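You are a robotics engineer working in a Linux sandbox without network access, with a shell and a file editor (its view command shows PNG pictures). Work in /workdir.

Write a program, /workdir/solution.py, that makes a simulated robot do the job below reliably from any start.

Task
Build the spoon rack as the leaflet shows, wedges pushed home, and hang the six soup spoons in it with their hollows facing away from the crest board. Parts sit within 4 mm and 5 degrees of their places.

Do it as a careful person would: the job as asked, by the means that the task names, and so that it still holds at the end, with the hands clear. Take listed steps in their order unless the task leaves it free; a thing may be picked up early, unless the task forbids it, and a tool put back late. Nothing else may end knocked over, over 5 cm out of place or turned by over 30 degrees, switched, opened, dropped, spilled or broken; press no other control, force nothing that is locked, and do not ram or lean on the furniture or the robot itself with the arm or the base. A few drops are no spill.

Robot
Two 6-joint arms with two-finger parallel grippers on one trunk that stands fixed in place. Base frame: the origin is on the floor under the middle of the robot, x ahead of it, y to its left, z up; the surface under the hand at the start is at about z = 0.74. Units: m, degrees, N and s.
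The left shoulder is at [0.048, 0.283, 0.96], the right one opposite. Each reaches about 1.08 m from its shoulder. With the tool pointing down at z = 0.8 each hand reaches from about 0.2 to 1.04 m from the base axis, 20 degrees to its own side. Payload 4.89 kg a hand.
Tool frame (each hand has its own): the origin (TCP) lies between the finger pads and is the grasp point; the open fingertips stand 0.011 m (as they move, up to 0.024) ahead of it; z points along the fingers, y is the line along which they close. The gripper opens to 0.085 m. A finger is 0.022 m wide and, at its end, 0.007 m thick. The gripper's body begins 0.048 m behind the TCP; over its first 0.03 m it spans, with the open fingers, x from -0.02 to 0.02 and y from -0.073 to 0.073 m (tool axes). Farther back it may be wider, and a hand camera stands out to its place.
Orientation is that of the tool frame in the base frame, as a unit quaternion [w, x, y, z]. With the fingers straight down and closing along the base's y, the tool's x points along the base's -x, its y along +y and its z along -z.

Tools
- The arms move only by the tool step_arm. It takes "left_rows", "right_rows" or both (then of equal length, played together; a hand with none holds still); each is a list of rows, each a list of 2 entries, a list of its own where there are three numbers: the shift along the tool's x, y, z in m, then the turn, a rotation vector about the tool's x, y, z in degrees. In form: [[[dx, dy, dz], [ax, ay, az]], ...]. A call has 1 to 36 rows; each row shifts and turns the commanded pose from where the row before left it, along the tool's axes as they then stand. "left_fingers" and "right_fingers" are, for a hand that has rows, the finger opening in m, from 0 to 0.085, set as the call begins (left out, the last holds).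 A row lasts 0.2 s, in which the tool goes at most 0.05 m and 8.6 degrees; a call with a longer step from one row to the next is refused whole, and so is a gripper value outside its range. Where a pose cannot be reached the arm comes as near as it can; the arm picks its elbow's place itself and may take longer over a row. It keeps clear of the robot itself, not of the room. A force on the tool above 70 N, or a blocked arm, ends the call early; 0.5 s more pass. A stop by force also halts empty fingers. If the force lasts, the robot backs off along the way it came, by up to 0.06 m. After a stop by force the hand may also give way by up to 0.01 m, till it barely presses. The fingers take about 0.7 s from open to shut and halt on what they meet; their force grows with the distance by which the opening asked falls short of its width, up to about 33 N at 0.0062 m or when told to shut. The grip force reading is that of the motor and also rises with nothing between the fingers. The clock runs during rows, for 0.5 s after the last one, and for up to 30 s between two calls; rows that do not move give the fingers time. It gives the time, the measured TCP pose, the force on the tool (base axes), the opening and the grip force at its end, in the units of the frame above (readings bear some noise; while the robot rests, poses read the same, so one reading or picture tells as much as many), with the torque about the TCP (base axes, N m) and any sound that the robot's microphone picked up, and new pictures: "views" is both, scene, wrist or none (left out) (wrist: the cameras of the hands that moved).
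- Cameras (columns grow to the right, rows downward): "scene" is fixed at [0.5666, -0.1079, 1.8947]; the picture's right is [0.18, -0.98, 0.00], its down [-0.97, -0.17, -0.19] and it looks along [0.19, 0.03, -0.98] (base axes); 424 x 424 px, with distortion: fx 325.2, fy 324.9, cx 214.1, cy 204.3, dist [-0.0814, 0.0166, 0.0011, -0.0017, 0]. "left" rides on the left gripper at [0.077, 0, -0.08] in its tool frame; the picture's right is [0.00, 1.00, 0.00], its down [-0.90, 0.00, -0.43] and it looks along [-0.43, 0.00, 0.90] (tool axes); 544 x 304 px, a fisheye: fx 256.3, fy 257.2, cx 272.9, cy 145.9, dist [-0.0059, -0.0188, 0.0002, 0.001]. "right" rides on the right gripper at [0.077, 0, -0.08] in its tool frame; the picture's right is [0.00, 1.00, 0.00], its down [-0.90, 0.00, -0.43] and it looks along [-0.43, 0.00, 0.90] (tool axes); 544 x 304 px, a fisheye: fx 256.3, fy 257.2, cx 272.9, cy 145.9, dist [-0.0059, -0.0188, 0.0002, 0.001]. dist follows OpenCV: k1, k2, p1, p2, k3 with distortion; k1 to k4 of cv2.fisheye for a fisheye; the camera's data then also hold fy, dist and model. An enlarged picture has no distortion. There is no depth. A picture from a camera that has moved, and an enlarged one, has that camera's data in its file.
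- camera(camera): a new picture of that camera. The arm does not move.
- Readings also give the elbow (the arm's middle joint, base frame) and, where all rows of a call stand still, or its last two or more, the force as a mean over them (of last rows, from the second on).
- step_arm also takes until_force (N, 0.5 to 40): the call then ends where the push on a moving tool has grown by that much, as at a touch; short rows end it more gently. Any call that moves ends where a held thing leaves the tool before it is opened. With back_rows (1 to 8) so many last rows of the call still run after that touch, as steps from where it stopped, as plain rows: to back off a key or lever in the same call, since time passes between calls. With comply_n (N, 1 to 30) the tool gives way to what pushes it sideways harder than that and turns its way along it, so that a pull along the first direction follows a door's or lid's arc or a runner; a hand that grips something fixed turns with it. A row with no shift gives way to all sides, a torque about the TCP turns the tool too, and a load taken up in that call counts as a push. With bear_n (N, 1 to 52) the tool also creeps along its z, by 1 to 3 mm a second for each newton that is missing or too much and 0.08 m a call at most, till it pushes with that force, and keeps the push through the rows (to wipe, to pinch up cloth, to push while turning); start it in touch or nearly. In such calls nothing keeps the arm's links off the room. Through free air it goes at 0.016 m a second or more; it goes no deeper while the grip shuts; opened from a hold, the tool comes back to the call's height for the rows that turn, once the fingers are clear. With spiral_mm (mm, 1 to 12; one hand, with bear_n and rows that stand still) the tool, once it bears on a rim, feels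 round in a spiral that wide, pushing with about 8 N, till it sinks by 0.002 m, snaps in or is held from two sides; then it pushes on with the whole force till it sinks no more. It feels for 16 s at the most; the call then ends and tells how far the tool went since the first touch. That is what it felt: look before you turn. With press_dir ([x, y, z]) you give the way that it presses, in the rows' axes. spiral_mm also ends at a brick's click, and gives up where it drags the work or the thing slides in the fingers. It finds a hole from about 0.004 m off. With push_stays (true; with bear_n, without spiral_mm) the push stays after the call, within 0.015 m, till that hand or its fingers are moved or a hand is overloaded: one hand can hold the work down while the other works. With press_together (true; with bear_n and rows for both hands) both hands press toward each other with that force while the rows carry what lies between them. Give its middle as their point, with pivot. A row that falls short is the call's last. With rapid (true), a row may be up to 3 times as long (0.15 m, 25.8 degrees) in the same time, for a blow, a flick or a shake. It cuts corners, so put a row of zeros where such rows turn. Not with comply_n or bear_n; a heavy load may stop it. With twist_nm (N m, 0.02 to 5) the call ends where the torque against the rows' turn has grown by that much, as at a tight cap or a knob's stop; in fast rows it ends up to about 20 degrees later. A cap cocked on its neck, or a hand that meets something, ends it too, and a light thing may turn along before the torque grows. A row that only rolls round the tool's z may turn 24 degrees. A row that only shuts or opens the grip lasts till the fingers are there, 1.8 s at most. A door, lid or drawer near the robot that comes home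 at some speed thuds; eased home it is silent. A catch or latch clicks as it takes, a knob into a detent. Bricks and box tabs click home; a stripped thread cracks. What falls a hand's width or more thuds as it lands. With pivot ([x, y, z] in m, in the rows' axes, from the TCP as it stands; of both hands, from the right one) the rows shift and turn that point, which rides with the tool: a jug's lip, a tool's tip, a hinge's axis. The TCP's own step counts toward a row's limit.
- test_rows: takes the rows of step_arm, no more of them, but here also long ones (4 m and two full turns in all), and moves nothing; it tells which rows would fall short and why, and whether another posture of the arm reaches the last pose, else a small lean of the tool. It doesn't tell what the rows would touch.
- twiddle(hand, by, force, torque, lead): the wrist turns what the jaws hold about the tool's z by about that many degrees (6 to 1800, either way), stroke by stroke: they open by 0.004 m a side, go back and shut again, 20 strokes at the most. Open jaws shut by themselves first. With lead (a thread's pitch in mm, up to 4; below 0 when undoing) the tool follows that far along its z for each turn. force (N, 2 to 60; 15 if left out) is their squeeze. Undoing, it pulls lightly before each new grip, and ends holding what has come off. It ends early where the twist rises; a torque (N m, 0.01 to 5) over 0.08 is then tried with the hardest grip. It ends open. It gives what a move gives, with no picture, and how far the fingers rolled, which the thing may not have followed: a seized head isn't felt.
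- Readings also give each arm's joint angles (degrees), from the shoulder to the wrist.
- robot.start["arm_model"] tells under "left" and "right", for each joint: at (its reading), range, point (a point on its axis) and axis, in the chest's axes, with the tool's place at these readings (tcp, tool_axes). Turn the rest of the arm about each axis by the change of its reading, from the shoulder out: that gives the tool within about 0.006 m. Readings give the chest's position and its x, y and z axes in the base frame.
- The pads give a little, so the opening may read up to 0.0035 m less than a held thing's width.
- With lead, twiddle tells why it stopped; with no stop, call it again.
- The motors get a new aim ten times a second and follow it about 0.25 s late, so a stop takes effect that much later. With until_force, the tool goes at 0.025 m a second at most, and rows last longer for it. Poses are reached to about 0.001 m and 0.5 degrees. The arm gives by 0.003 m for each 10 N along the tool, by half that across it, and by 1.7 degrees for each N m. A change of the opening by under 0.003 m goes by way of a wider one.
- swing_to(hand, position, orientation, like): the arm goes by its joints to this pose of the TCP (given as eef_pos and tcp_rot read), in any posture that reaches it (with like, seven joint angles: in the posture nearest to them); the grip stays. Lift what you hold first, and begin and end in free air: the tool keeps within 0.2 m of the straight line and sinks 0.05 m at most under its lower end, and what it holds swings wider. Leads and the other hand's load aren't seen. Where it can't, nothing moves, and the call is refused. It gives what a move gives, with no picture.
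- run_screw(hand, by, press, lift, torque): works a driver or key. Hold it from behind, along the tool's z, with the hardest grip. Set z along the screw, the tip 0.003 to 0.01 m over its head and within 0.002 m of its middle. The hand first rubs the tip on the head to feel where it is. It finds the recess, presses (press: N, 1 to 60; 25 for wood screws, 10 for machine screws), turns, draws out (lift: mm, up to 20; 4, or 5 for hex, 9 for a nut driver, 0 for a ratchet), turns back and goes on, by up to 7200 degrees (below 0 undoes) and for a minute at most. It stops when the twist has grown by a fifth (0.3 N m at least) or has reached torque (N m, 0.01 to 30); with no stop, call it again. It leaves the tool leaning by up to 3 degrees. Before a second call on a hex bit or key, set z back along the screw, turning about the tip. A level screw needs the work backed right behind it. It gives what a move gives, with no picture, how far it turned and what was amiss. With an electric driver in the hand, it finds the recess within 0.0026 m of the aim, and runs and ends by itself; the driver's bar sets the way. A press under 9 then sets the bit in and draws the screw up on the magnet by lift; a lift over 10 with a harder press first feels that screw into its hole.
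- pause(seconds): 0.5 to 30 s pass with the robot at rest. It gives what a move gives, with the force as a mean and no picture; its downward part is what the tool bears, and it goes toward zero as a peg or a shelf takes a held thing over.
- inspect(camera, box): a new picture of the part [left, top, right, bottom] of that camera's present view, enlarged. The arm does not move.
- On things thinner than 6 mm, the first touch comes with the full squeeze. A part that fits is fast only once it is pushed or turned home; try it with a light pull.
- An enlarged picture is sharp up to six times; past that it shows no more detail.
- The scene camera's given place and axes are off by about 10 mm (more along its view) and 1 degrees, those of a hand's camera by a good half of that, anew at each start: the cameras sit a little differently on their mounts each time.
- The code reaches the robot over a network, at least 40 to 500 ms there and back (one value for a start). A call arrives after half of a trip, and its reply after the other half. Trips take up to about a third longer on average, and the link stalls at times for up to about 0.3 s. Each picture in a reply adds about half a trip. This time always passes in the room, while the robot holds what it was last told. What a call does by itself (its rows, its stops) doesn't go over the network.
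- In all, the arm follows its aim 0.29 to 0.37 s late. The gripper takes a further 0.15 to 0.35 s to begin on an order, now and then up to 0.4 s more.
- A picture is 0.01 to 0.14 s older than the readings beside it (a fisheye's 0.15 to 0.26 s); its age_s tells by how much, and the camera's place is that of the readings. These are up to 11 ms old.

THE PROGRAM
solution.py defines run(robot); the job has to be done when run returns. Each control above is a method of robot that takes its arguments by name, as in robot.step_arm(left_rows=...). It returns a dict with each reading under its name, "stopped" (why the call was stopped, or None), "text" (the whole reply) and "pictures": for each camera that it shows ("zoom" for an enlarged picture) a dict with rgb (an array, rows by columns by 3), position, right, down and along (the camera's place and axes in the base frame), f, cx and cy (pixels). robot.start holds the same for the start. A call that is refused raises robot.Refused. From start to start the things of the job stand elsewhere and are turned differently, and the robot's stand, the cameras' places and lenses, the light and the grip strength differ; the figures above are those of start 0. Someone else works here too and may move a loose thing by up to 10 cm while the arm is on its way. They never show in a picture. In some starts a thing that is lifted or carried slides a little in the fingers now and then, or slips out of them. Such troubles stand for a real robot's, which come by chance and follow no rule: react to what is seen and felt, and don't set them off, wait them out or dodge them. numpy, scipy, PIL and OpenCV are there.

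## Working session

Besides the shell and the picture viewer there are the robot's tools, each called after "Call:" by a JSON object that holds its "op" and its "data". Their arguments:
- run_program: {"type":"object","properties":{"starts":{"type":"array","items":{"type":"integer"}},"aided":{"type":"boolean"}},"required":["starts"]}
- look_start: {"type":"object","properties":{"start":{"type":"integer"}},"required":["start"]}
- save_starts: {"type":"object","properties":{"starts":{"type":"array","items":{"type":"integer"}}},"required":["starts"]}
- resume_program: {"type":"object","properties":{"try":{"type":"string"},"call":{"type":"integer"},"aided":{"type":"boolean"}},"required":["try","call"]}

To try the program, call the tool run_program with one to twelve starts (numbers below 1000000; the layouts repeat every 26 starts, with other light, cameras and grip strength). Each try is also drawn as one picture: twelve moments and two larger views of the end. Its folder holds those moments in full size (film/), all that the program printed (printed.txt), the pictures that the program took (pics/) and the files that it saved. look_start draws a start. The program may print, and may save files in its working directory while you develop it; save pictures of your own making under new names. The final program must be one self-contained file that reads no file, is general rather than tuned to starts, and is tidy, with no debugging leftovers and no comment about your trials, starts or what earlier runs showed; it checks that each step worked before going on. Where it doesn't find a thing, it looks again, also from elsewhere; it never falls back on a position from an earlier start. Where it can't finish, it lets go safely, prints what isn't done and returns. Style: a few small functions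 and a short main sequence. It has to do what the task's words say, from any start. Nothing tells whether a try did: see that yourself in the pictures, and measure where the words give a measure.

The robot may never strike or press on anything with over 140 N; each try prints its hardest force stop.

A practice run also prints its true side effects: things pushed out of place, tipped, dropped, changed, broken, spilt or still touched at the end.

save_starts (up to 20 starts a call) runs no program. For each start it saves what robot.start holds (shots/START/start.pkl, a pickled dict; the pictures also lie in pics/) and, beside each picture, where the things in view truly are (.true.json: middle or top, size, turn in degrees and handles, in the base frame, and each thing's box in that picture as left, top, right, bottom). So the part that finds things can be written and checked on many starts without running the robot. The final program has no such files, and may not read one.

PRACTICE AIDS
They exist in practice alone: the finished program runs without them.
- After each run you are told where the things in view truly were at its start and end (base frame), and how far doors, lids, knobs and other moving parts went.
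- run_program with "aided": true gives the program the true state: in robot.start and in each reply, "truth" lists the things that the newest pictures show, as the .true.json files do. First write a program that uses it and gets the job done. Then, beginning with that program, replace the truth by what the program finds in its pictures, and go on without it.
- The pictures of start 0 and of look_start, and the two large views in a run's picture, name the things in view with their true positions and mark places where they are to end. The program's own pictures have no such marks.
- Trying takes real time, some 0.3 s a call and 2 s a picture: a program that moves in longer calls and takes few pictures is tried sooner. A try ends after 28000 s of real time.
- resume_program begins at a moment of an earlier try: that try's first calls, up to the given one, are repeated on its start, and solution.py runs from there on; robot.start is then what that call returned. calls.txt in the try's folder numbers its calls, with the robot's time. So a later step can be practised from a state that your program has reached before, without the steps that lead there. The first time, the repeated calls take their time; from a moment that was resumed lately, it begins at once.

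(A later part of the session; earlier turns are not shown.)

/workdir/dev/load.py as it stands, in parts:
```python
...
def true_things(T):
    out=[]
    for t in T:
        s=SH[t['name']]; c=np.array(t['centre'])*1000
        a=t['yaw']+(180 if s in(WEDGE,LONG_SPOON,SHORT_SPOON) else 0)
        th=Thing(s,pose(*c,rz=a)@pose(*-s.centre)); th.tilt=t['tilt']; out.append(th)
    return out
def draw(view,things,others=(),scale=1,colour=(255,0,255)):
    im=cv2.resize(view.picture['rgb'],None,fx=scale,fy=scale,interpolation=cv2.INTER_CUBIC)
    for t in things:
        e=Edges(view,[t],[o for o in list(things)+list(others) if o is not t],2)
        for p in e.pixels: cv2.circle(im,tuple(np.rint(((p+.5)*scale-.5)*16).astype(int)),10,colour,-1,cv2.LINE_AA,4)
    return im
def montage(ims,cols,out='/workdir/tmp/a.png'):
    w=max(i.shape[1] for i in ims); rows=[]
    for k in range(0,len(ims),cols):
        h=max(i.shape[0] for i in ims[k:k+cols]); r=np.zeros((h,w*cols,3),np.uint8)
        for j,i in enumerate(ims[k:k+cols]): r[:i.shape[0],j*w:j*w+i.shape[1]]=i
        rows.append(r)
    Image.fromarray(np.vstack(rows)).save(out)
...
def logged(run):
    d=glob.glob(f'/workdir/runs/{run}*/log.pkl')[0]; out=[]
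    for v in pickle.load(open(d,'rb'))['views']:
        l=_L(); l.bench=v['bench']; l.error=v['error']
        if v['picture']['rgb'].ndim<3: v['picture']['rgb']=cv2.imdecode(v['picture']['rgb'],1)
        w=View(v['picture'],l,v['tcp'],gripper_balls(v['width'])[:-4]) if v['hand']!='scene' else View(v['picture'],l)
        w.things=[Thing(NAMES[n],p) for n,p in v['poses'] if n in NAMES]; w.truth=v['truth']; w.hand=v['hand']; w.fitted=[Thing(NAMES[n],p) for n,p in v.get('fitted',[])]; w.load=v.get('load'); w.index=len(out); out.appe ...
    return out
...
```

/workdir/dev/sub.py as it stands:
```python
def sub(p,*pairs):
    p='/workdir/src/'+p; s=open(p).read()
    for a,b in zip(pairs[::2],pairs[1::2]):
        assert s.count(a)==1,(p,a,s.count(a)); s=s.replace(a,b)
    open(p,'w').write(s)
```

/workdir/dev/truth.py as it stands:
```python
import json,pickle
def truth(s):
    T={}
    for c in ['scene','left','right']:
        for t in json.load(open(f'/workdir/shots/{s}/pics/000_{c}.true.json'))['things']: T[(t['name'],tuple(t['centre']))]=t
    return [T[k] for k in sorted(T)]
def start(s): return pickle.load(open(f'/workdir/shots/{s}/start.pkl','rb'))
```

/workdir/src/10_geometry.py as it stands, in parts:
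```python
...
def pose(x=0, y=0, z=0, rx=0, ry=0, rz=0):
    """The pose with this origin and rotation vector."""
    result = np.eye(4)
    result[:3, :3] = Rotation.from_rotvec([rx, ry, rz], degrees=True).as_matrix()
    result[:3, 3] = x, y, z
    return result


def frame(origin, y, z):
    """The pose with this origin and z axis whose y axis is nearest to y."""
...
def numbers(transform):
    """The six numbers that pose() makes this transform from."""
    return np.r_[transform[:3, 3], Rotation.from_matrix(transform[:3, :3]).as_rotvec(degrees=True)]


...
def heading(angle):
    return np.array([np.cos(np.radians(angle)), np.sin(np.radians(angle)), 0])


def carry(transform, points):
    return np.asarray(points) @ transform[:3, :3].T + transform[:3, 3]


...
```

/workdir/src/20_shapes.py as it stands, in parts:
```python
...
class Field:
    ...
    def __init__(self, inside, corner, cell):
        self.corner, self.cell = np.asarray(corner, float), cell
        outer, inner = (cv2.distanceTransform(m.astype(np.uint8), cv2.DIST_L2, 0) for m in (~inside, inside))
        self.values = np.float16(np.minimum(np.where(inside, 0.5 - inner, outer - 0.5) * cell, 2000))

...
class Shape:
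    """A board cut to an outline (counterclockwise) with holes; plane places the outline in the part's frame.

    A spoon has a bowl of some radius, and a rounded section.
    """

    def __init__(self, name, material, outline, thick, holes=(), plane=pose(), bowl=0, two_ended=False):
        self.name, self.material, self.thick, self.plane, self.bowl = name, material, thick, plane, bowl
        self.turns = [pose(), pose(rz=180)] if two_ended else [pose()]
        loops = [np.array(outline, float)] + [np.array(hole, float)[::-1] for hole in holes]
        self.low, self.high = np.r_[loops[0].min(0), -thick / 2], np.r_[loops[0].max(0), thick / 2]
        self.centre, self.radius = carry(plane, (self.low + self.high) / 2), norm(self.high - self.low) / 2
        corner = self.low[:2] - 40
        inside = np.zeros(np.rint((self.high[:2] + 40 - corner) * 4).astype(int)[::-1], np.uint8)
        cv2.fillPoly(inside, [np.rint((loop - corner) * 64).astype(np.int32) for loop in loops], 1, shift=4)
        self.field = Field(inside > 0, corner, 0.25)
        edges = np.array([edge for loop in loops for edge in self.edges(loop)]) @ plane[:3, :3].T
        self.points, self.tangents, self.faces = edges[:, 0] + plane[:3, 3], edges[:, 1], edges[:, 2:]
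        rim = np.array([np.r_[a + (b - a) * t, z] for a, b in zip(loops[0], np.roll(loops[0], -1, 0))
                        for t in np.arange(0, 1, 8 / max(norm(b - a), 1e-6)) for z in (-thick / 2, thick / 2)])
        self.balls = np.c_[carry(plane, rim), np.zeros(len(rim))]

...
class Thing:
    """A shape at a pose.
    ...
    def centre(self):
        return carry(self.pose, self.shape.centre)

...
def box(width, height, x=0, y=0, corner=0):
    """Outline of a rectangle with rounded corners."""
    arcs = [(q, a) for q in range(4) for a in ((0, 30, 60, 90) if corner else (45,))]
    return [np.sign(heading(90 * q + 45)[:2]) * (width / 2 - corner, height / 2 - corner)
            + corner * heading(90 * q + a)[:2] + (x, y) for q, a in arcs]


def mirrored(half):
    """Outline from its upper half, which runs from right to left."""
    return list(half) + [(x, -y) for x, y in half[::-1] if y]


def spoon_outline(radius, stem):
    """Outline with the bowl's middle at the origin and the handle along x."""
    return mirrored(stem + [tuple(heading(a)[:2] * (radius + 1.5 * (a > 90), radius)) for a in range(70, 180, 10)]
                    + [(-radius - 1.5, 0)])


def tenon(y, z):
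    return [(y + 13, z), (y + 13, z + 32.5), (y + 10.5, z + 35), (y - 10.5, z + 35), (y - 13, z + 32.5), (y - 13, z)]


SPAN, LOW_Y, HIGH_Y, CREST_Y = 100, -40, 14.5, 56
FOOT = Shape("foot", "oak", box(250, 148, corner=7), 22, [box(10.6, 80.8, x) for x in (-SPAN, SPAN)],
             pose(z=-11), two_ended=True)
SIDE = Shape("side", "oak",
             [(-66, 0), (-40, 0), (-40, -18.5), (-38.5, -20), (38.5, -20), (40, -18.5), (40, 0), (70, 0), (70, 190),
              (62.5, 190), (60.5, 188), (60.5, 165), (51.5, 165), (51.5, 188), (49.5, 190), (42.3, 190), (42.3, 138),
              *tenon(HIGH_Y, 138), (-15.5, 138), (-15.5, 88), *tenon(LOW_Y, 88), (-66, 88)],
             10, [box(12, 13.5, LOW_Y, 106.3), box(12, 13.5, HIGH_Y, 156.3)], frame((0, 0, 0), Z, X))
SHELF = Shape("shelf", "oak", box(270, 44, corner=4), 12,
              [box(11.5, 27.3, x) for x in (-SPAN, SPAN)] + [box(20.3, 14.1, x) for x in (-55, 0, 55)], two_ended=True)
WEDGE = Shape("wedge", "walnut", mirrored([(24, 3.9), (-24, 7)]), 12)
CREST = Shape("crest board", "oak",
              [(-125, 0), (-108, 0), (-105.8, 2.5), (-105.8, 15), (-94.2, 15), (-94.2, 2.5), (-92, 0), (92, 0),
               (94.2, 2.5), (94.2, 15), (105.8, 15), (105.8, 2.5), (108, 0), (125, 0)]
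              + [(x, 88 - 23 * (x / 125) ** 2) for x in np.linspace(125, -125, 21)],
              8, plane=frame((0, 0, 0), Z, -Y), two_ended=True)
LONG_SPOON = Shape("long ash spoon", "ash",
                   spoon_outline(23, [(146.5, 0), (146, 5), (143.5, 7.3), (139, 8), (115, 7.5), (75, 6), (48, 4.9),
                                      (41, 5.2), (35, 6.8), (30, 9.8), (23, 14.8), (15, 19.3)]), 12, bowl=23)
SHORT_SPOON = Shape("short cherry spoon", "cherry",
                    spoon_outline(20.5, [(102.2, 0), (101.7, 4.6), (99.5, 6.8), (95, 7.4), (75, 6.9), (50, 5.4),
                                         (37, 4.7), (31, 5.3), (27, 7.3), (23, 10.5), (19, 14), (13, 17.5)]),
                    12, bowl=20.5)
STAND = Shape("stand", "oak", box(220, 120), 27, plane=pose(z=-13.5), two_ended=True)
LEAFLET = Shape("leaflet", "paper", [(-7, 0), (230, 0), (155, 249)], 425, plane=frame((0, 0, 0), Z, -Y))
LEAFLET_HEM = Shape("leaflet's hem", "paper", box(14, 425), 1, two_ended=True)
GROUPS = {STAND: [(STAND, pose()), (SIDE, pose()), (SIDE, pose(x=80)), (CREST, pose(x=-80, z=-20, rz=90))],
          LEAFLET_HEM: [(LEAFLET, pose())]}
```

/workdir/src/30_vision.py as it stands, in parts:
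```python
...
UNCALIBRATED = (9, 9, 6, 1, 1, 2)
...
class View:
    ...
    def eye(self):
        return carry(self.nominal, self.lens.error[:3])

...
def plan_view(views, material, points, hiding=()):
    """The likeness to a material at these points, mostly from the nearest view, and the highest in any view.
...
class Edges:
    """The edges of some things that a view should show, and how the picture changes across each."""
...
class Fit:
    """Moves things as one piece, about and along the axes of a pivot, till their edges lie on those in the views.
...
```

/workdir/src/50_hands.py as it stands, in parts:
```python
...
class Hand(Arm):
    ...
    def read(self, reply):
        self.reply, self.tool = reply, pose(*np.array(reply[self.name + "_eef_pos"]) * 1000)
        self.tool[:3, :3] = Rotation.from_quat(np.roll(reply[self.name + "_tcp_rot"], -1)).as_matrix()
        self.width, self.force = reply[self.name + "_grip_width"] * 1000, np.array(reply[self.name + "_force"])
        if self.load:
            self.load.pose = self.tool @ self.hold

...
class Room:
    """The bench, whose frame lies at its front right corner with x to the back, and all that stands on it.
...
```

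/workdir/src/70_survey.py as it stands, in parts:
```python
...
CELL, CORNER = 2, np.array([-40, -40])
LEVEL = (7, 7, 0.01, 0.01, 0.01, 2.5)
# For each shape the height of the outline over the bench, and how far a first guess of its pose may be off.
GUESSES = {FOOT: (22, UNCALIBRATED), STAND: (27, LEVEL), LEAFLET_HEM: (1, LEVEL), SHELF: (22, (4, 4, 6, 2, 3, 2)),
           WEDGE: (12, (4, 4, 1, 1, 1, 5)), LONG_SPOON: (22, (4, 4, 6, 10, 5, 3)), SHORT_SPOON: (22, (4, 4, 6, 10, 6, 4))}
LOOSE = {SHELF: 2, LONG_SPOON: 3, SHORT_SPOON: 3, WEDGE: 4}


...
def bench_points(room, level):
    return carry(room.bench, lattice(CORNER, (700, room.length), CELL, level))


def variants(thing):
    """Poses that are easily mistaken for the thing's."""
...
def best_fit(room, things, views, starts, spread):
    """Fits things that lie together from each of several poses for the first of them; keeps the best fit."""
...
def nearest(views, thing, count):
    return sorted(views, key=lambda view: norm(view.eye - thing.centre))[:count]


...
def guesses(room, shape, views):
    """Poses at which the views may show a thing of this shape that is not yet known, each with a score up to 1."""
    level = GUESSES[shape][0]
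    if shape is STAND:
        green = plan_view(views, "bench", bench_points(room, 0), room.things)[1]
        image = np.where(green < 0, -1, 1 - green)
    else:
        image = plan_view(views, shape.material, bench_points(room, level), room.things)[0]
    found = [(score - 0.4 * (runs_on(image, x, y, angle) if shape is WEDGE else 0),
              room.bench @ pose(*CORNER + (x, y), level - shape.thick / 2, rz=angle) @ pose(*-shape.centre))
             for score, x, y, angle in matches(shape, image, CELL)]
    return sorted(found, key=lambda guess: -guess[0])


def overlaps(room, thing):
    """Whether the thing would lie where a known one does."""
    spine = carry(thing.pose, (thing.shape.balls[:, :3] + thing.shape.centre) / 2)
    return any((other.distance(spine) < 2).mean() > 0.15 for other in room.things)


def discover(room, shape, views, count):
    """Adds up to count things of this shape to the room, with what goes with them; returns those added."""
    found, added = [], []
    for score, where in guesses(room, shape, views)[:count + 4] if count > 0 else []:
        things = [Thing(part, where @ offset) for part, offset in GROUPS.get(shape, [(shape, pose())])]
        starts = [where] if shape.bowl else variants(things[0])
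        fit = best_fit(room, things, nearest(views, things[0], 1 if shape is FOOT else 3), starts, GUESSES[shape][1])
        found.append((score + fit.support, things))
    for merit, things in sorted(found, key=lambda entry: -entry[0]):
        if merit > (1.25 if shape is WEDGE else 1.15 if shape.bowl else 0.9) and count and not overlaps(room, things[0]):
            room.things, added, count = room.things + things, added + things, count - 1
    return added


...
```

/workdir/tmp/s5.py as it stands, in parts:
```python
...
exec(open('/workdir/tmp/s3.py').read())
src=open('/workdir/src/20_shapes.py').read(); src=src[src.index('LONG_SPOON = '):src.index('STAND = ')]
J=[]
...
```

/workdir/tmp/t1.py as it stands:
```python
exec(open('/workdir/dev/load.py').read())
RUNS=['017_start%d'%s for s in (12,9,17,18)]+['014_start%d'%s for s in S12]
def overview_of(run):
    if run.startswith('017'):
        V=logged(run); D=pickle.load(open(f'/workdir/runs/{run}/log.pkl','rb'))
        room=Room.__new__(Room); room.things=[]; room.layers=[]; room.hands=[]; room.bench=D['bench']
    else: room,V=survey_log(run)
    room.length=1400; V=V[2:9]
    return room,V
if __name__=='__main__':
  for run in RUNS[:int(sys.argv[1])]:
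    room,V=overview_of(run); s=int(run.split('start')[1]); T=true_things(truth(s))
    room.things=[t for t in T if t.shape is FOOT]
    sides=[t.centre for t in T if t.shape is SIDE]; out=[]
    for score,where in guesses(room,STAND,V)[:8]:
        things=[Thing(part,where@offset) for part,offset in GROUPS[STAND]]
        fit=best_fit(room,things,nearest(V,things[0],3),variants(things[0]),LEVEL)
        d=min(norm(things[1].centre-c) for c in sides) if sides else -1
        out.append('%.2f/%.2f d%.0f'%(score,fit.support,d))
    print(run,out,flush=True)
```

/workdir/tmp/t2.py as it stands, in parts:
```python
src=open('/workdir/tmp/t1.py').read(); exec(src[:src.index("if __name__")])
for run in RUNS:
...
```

View /workdir/tmp/a.png

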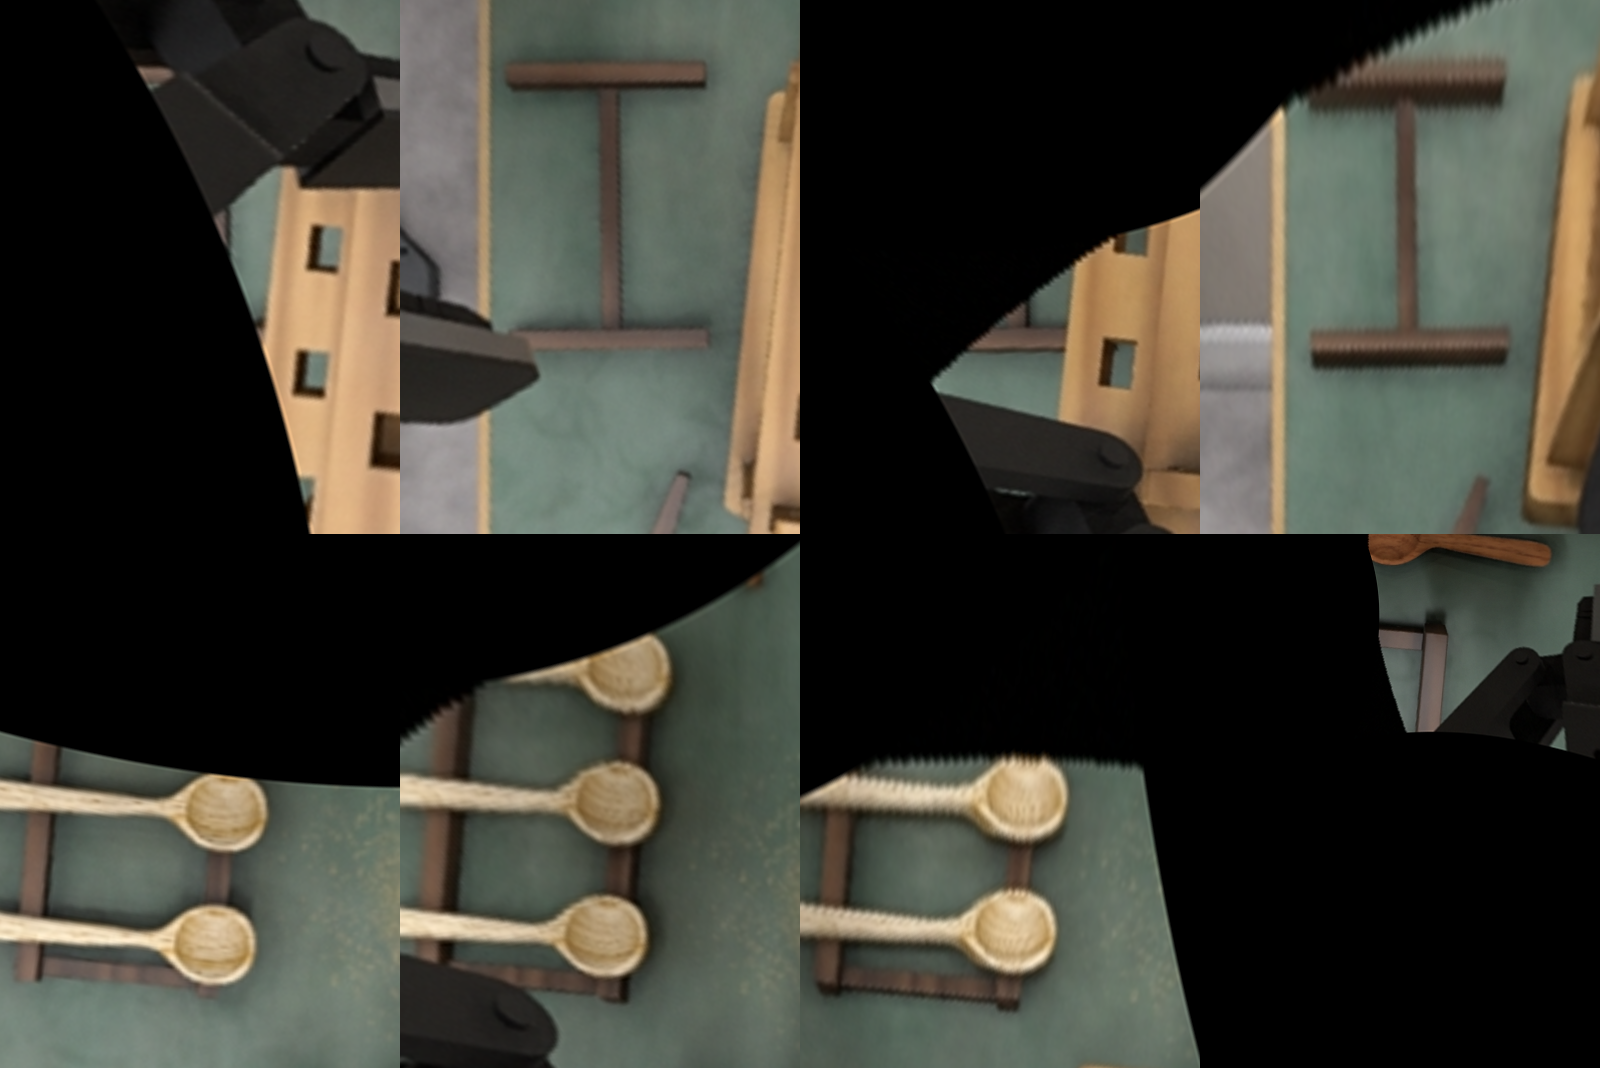

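```bash
cd /workdir; export OMP_NUM_THREADS=1; cat > tmp/e.py <<'E'
exec(open('/workdir/dev/sub.py').read())
sub('20_shapes.py',
'''    """A board cut to an outline (counterclockwise) with holes; plane places the outline in the part's frame.
''','''    """A board cut to outlines (counterclockwise) with holes; plane places the outlines in the part's frame.
''',
'''    def __init__(self, name, material, outline, thick, holes=(), plane=pose(), bowl=0, two_ended=False):''',
'''    def __init__(self, name, material, outlines, thick, holes=(), plane=pose(), bowl=0, two_ended=False):''',
'''        loops = [np.array(outline, float)] + [np.array(hole, float)[::-1] for hole in holes]
        self.low, self.high = np.r_[loops[0].min(0), -thick / 2], np.r_[loops[0].max(0), thick / 2]
''','''        outlines = np.array(outlines, float)
        loops = [*outlines] + [np.array(hole, float)[::-1] for hole in holes]
        self.low, self.high = np.r_[outlines.min((0, 1)), -thick / 2], np.r_[outlines.max((0, 1)), thick / 2]
''',
'''        rim = np.array([np.r_[a + (b - a) * t, z] for a, b in zip(loops[0], np.roll(loops[0], -1, 0))
''','''        rim = np.array([np.r_[a + (b - a) * t, z] for loop in outlines for a, b in zip(loop, np.roll(loop, -1, 0))
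''',
'"oak", box(250, 148, corner=7),','"oak", [box(250, 148, corner=7)],',
'             [(-66, 0), (-40, 0),','             [[(-66, 0), (-40, 0),',
'''              (62.5, 190), (60.5, 188)''','''               (62.5, 190), (60.5, 188)''',
'''              *tenon(HIGH_Y, 138), (-15.5, 138), (-15.5, 88), *tenon(LOW_Y, 88), (-66, 88)],''','''               *tenon(HIGH_Y, 138), (-15.5, 138), (-15.5, 88), *tenon(LOW_Y, 88), (-66, 88)]],''',
'"oak", box(270, 44, corner=4),','"oak", [box(270, 44, corner=4)],',
'mirrored([(24, 3.9), (-24, 7)])','[mirrored([(24, 3.9), (-24, 7)])]',
'              [(-125, 0), (-108, 0),','              [[(-125, 0), (-108, 0),',
'               (94.2, 2.5), (94.2, 15), (105.8, 15)','                (94.2, 2.5), (94.2, 15), (105.8, 15)',
'''              + [(x, 88 - 23 * (x / 125) ** 2) for x in np.linspace(125, -125, 21)],''','''               + [(x, 88 - 23 * (x / 125) ** 2) for x in np.linspace(125, -125, 21)]],''',
'''    return mirrored(stem + [tuple(heading(a)[:2] * (radius + 1.5 * (a > 90), radius)) for a in range(70, 180, 10)]
                    + [(-radius - 1.5, 0)])''','''    return [mirrored(stem + [tuple(heading(a)[:2] * (radius + 1.5 * (a > 90), radius)) for a in range(70, 180, 10)]
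                     + [(-radius - 1.5, 0)])]''',
'"oak", box(220, 120),','"oak", [box(220, 120)],',
'"paper", [(-7, 0), (230, 0), (155, 249)],','"paper", [[(-7, 0), (230, 0), (155, 249)]],',
'"paper", box(14, 425),','"paper", [box(14, 425)],')
E
python tmp/e.py; cat > tmp/t6.py <<'E'
exec(open('/workdir/dev/load.py').read())
V=logged('017_start9')
def make(p,where):
    L,G,W,H,BX,BW,BH=p
    return [Thing(Shape('r','walnut',[box(L,W,0,y) for y in (-G/2,G/2)],H,plane=pose(z=H/2)),where),Thing(Shape('b','walnut',[box(BW,G-W,x) for x in (-BX,BX)],BH,plane=pose(z=BH/2)),where)]
def score(p,where,views,others):
    T=make(p,where); E=[Edges(v,T,others,1) for v in views]
    s=np.concatenate([e.slopes[:,2] for e in E]); return (s/(s+.6)).mean()
def tune(p,where,views,others):
    for it in range(3):
        T=make(p,where); f=Fit(T,views,LEVEL,others); where=T[0].pose
        for k in range(7):
            c=[(score(np.array(p)+d*np.eye(7)[k],where,views,others),d) for d in (-2,-1,-.5,0,.5,1,2)]; p[k]+=max(c)[1]
        print(p,f.support,numbers(where))
    return make(p,where)
sp=[t for t in V[128].things if t.shape.bowl and t.centre[2]<800]
A=tune([218,79,14,14,97,12,6],pose(889,-390,740,rz=90),[V[i] for i in (126,127,128,136,137,138,147,148)],sp)
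views=[V[i] for i in (129,131,139,141,149,151,156,157,158)]
room=Room.__new__(Room); room.things=sp; room.bench=pickle.load(open('/workdir/runs/017_start9/log.pkl','rb'))['bench']; room.length=600
B=make([218,110,14,14,97,12,6],pose()); GUESSES[B[0].shape]=(14,LEVEL); g=guesses(room,B[0].shape,views); print([(round(s,2),numbers(w)) for s,w in g[:3]])
B=tune([218,110,14,14,97,12,6],g[0][1],views,sp)
montage([draw(V[i],A+B,sp,1.3) for i in (127,128,157,156)],2)
E
python tmp/t6.py
```

```text
[219, 79, 13.5, 14.5, 98, 14, 7] 0.6307465809915508 [ 889.26 -390.28  740.01   -0.      0.     89.96]
[219, 79, 13.5, 14.5, 98, 14.5, 7] 0.6781265540759365 [ 889.36 -390.35  740.     -0.      0.01   90.01]
[219, 79, 13.5, 14.5, 98, 14.5, 7] 0.6750855277438785 [ 889.35 -390.23  740.     -0.      0.01   90.  ]
[(np.float32(0.76), array([ 690., -394.,  740.,    0.,    0.,   88.])), (np.float32(0.48), array([ 796., -400.,  740.,    0.,    0.,   88.])), (np.float32(0.38), array([ 580., -390.,  740.,    0.,    0.,   88.]))]
[216, 109.5, 13, 13.5, 97.5, 12.5, 8] 0.7367615073336758 [ 688.94 -391.88  740.     -0.     -0.     86.49]
[216, 109.5, 13, 13.5, 99.5, 12.5, 6] 0.7678232129715559 [ 689.01 -392.63  740.     -0.     -0.     86.4 ]
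[218, 109.5, 13, 13.5, 100.0, 10.5, 5.5] 0.8430308382080157 [ 688.91 -394.11  740.     -0.     -0.     86.39]
```

View /workdir/tmp/a.png

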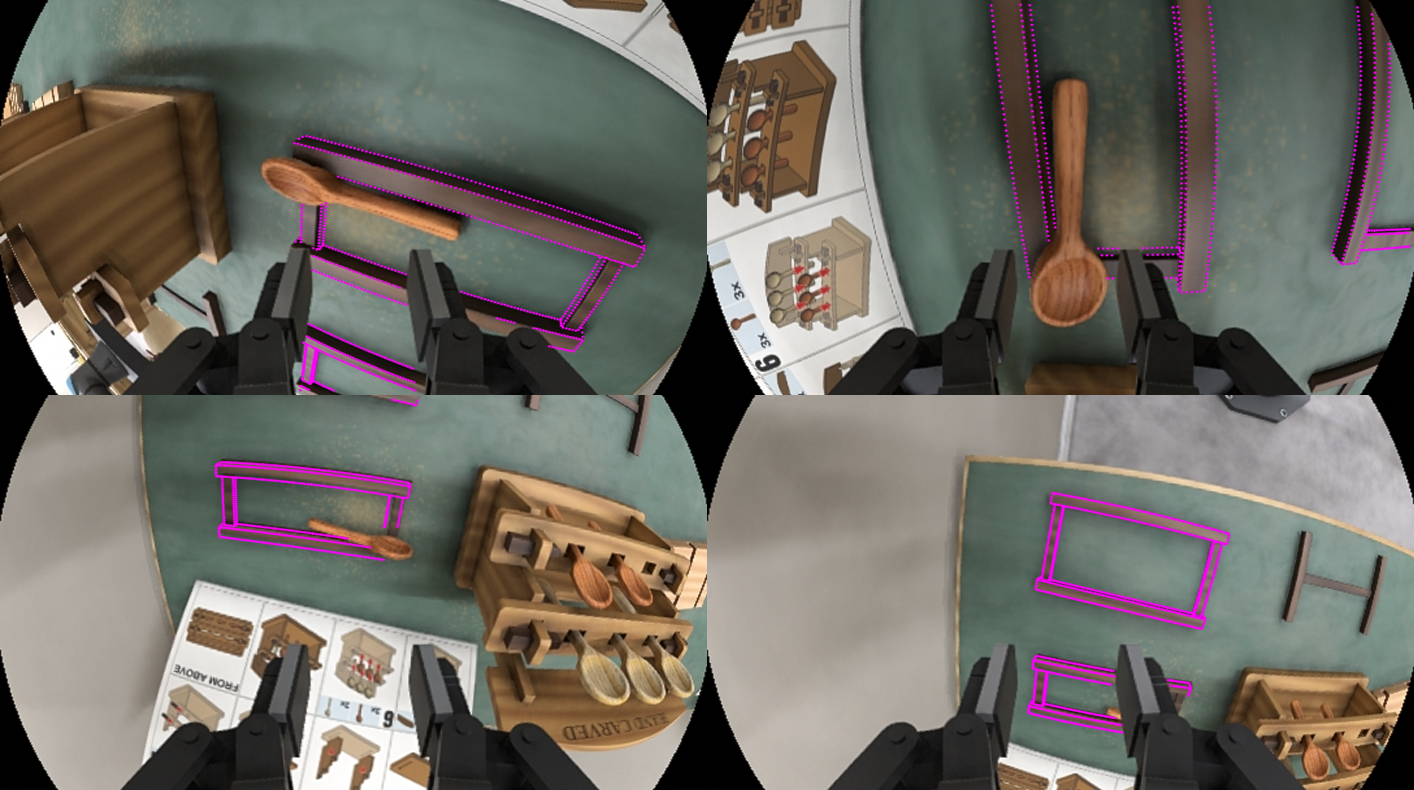

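```bash
cd /workdir; export OMP_NUM_THREADS=1; cat > tmp/e.py <<'E'
exec(open('/workdir/dev/sub.py').read())
sub('20_shapes.py',
'''LEAFLET = Shape(''','''RESTS = {Shape("spoon rest", "walnut", [box(220, 14, 0, y) for y in (-gauge / 2, gauge / 2)], 14, two_ended=True):
         Shape("rest's bars", "walnut", [box(12, gauge - 14, x) for x in (-99, 99)], 6) for gauge in (79, 109.5)}
LEAFLET = Shape(''',
'''          LEAFLET_HEM: [(LEAFLET, pose())]}''','''          LEAFLET_HEM: [(LEAFLET, pose())], **{rails: [(rails, pose()), (bars, pose(z=-4))] for rails, bars in RESTS.items()}}''')
sub('70_survey.py',
'''# For each shape the height of the outline over the bench, and how far a first guess of its pose may be off.
GUESSES = {FOOT: (22, UNCALIBRATED), STAND: (27, LEVEL), LEAFLET_HEM: (1, LEVEL), SHELF: (22, (4, 4, 6, 2, 3, 2)),
           WEDGE: (12, (4, 4, 1, 1, 1, 5)), LONG_SPOON: (22, (4, 4, 6, 10, 5, 3)), SHORT_SPOON: (22, (4, 4, 6, 10, 6, 4))}
LOOSE = {SHELF: 2, LONG_SPOON: 3, SHORT_SPOON: 3, WEDGE: 4}
''','''# For each shape: its outline's height over the bench, how far a first guess may be off, and the merit that it needs.
GUESSES = {FOOT: (22, UNCALIBRATED, 1.3), STAND: (27, LEVEL, 1.05), LEAFLET_HEM: (1, LEVEL, 0.9),
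           SHELF: (22, (4, 4, 6, 2, 3, 2), 0.9), WEDGE: (12, (4, 4, 1, 1, 1, 5), 1.25),
           LONG_SPOON: (22, (4, 4, 6, 10, 5, 3), 1.1), SHORT_SPOON: (22, (4, 4, 6, 10, 6, 4), 1.1),
           **dict.fromkeys(RESTS, (14, LEVEL, 0.8))}
LOOSE = {SHELF: 2, LONG_SPOON: 3, SHORT_SPOON: 3, **dict.fromkeys(RESTS, 1), WEDGE: 4}
''',
'''    if shape is STAND:
        green = plan_view(views, "bench", bench_points(room, 0), room.things)[1]
        image = np.where(green < 0, -1, 1 - green)
    else:
        image = plan_view(views, shape.material, bench_points(room, level), room.things)[0]
''','''    image = plan_view(views, shape.material, bench_points(room, level), room.things)[0]
    if shape is STAND:
        green = plan_view(views, "bench", bench_points(room, 0), room.things)[1]
        image = np.where(green < 0, -1, np.sqrt((1 - green) * np.maximum(image, 0)))
''',
'''        if merit > (1.25 if shape is WEDGE else 1.15 if shape.bowl else 0.9) and count and not overlaps(room, things[0]):
''','''        if merit > GUESSES[shape][2] and count and (shape in RESTS or not overlaps(room, things[0])):
''')
E
python tmp/e.py; cat > tmp/t7.py <<'E'
src=open('/workdir/tmp/t1.py').read(); exec(src[:src.index("if __name__")])
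for run in RUNS:
    room,V=overview_of(run); s=int(run.split('start')[1]); T=true_things(truth(s)); line=''
    for shape in (FOOT,STAND,LEAFLET_HEM,SHELF): discover(room,shape,V,2 if shape is SHELF else 1)
    room.length=900
    for shape in (LONG_SPOON,SHORT_SPOON,*RESTS,WEDGE):
        out=[]; n=LOOSE[shape]
        for score,where in guesses(room,shape,V)[:n+3]:
            things=[Thing(part,where@offset) for part,offset in GROUPS.get(shape,[(shape,pose())])]
            fit=best_fit(room,things,nearest(V,things[0],3),[where] if shape.bowl else variants(things[0]),GUESSES[shape][1])
            ok=any(t.shape is shape and norm(t.centre-things[0].centre)<12 for t in T)
            out.append((score+fit.support,'*' if ok else 'o' if overlaps(room,things[0]) else ''))
        out.sort(reverse=True); line+=' | '+' '.join('%.2f%s'%o for o in out[max(n-1,0):n+1])
        discover(room,shape,V,n)
    print(run[9:],line,flush=True)
E
python tmp/t7.py
```

```text
12  | 1.56* 0.90 | 1.53* 1.07 | 1.13 0.98 | 1.28 1.18 | 0.65 0.64
9  | 1.59* 1.04 | 1.43* 0.95 | 1.28o 1.23o | 1.34 1.20 | 0.95o 0.94o
17  | 1.54* 0.80 | 1.50* 1.07 | 1.37 1.02o | 1.11 1.02 | 1.07 1.02o
18  | 1.52* 0.80 | 1.55* 1.13 | 1.23 1.22 | 1.37 0.93 | 1.27 1.18o
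0  | 1.53* 0.91 | 1.48* 1.16 | 1.06 1.01 | 1.19 1.05 | 1.03o 1.03o
1  | 1.53* 0.98 | 1.45* 0.98 | 1.17 1.00 | 1.15 0.93 | 1.08 1.00o
2  | 0.96* 0.84 | 1.09* 0.89 | 0.97 0.96 | 1.16 0.68o | 0.81o 0.79
Still running in the background as job /tmp/bash_jobs.1000/6dc0c0b69b36 (pid 31632).
```

```bash
cat /tmp/bash_jobs.1000/6dc0c0b69b36/stdout | tail -12; cat /tmp/bash_jobs.1000/6dc0c0b69b36/stderr | tail; ls /tmp/bash_jobs.1000/6dc0c0b69b36; top -bn1 | head -12
```

```text
0  | 1.53* 0.91 | 1.48* 1.16 | 1.06 1.01 | 1.19 1.05 | 1.03o 1.03o
1  | 1.53* 0.98 | 1.45* 0.98 | 1.17 1.00 | 1.15 0.93 | 1.08 1.00o
2  | 0.96* 0.84 | 1.09* 0.89 | 0.97 0.96 | 1.16 0.68o | 0.81o 0.79
3  | 1.49* 0.86 | 1.39* 1.08 | 1.49 1.08 | 1.25 1.17 | 1.16o 1.13
5  | 1.50* 0.82 | 1.49* 1.00 | 1.24 0.81 | 1.09 0.96 | 0.95o 0.91o
6  | 1.41* 0.86 | 1.41* 1.09 | 1.39 1.32 | 1.39 0.89 | 1.08o 1.01o
7  | 1.56* 0.88 | 1.45* 1.01 | 1.20 1.04 | 1.01 0.80o | 1.11o 1.00o
8  | 1.52* 1.04 | 1.49* 0.96 | 1.30 0.88 | 1.21 1.10 | 0.97o 0.93o
13  | 1.33* 0.79 | 1.40* 1.03o | 1.18 0.77 | 1.10 1.07 | 1.08 1.02o
15  | 1.40* 0.87 | 1.44* 1.06 | 1.39 0.87 | 1.31 1.12 | 1.06o 1.02o
16  | 1.54* 0.86 | 1.36* 1.03 | 1.08 0.79 | 1.22 1.06 | 0.92o 0.90o
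22  | 1.37* 0.92 | 1.34* 1.01 | 1.23 1.05 | 1.37 0.78o | 1.05o 1.02
pid
rc
stderr
stdout
waiter
top - 01:41:36 up  6:54,  0 users,  load average: 0.80, 0.96, 0.86
Tasks: 72 total, 1 running, 71 sleep, 0 d-sleep, 0 stopped, 0 zombie
%Cpu(s):  0.0 us,  2.3 sy,  0.0 ni, 95.3 id,  2.3 wa,  0.0 hi,  0.0 si,  0.0 st 
MiB Mem :   3987.3 total,   3310.3 free,    378.0 used,    519.8 buff/cache     
MiB Swap:      0.0 total,      0.0 free,      0.0 used.   3609.3 avail Mem 

  PID USER      PR  NI    VIRT    RES    SHR S  %CPU  %MEM     TIME+ COMMAND
    1 root      10 -10   68324  13800   9976 S   0.0   0.3   1:59.78 process_a+
    2 root      20   0       0      0      0 S   0.0   0.0   0:00.03 kthreadd
    3 root      20   0       0      0      0 S   0.0   0.0   0:00.00 pool_work+
    4 root       0 -20       0      0      0 I   0.0   0.0   0:00.00 kworker/R+
    5 root       0 -20       0      0      0 I   0.0   0.0   0:00.00 kworker/R+
```

```bash
cd /workdir; export OMP_NUM_THREADS=1; cat > tmp/t8.py <<'E'
src=open('/workdir/tmp/t1.py').read(); exec(src[:src.index("if __name__")])
ims=[]
for run in RUNS:
    room,V=overview_of(run); s=int(run.split('start')[1]); room.length=560
    room.things=[t for t in true_things(truth(s)) if t.shape.bowl or t.shape in (FOOT,SHELF)]; line=''; R=[]
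    P=bench_points(room,14); im=np.dstack([np.uint8(np.clip(plan_view(V,'walnut',P,room.things)[0],0,1)*200)]*3)
    for shape in RESTS:
        out=[]
        for score,where in guesses(room,shape,V)[:4]:
            things=[Thing(part,where@offset) for part,offset in GROUPS[shape]]
            fit=best_fit(room,things,nearest(V,things[0],3),[where],LEVEL); out.append((score+fit.support,score,fit.support,things))
        out.sort(key=lambda o:-o[0]); line+=' | '+' '.join('%.2f/%.2f d%.0f'%(o[1],o[2],norm(o[3][0].centre-out[0][3][0].centre)) for o in out[:3]); room.things+=out[0][3]; R+=out[0][3]
    for t in R:
        for p in (carry(inv(room.bench)@t.pose,t.shape.points)[:,:2]-CORNER)/CELL: cv2.circle(im,tuple(np.rint(p).astype(int)),0,(255,0,0),-1)
    ims.append(np.ascontiguousarray(im[:260,:240].transpose(1,0,2)[::-1,::-1])); cv2.putText(ims[-1],str(s),(5,20),0,.7,(0,200,255),2)
    print(run[9:],line,flush=True)
montage(ims,6)
E
time python tmp/t8.py
```

```text
12  | 0.35/0.78 d0 0.32/0.64 d32 0.36/0.57 d79 | 0.53/0.75 d0 0.50/0.67 d14 0.36/0.32 d97
9  | 0.56/0.73 d0 0.53/0.68 d13 0.31/0.42 d278 | 0.53/0.81 d0 0.49/0.73 d11 0.46/0.57 d110
17  | 0.59/0.78 d0 0.46/0.52 d60 0.33/0.52 d79 | 0.42/0.68 d0 0.37/0.66 d17 0.32/0.59 d249
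18  | 0.45/0.80 d0 0.45/0.79 d0 0.40/0.55 d48 | 0.57/0.79 d0 0.40/0.53 d104 0.33/0.55 d99
0  | 0.39/0.66 d0 0.49/0.52 d79 0.46/0.46 d85 | 0.52/0.65 d0 0.49/0.60 d8 0.32/0.52 d185
1  | 0.40/0.77 d0 0.36/0.65 d28 0.34/0.57 d170 | 0.44/0.70 d0 0.39/0.54 d21 0.34/0.36 d110
2  | 0.45/0.57 d0 0.41/0.52 d18 0.31/0.42 d70 | 0.54/0.62 d0 0.25/0.49 d103 0.26/0.43 d109
3  | 0.66/0.84 d0 0.50/0.57 d80 0.33/0.57 d271 | 0.50/0.74 d0 0.45/0.71 d7 0.34/0.54 d178
5  | 0.56/0.69 d0 0.38/0.42 d82 0.38/0.41 d79 | 0.50/0.59 d0 0.45/0.52 d19 0.36/0.46 d162
6  | 0.60/0.80 d0 0.57/0.75 d13 0.38/0.50 d231 | 0.68/0.71 d0 0.37/0.54 d122 0.39/0.47 d112
7  | 0.50/0.71 d0 0.46/0.58 d30 0.36/0.55 d81 | 0.41/0.59 d0 0.35/0.47 d21 0.35/0.45 d20
8  | 0.60/0.69 d0 0.54/0.64 d14 0.33/0.58 d79 | 0.49/0.71 d0 0.45/0.66 d10 0.33/0.54 d178
13  | 0.54/0.65 d0 0.33/0.42 d260 0.30/0.42 d180 | 0.49/0.62 d0 0.47/0.59 d1 0.31/0.44 d82
15  | 0.61/0.79 d0 0.33/0.53 d203 0.34/0.43 d80 | 0.54/0.77 d0 0.50/0.61 d30 0.33/0.52 d173
16  | 0.37/0.69 d0 0.34/0.47 d177 0.33/0.44 d88 | 0.54/0.68 d0 0.50/0.55 d17 0.32/0.33 d96
22  | 0.49/0.73 d0 0.44/0.66 d14 0.42/0.46 d75 | 0.59/0.76 d0 0.29/0.47 d110 0.28/0.45 d111
real	2m27.654s
user	2m22.932s
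sys	0m5.184s
```

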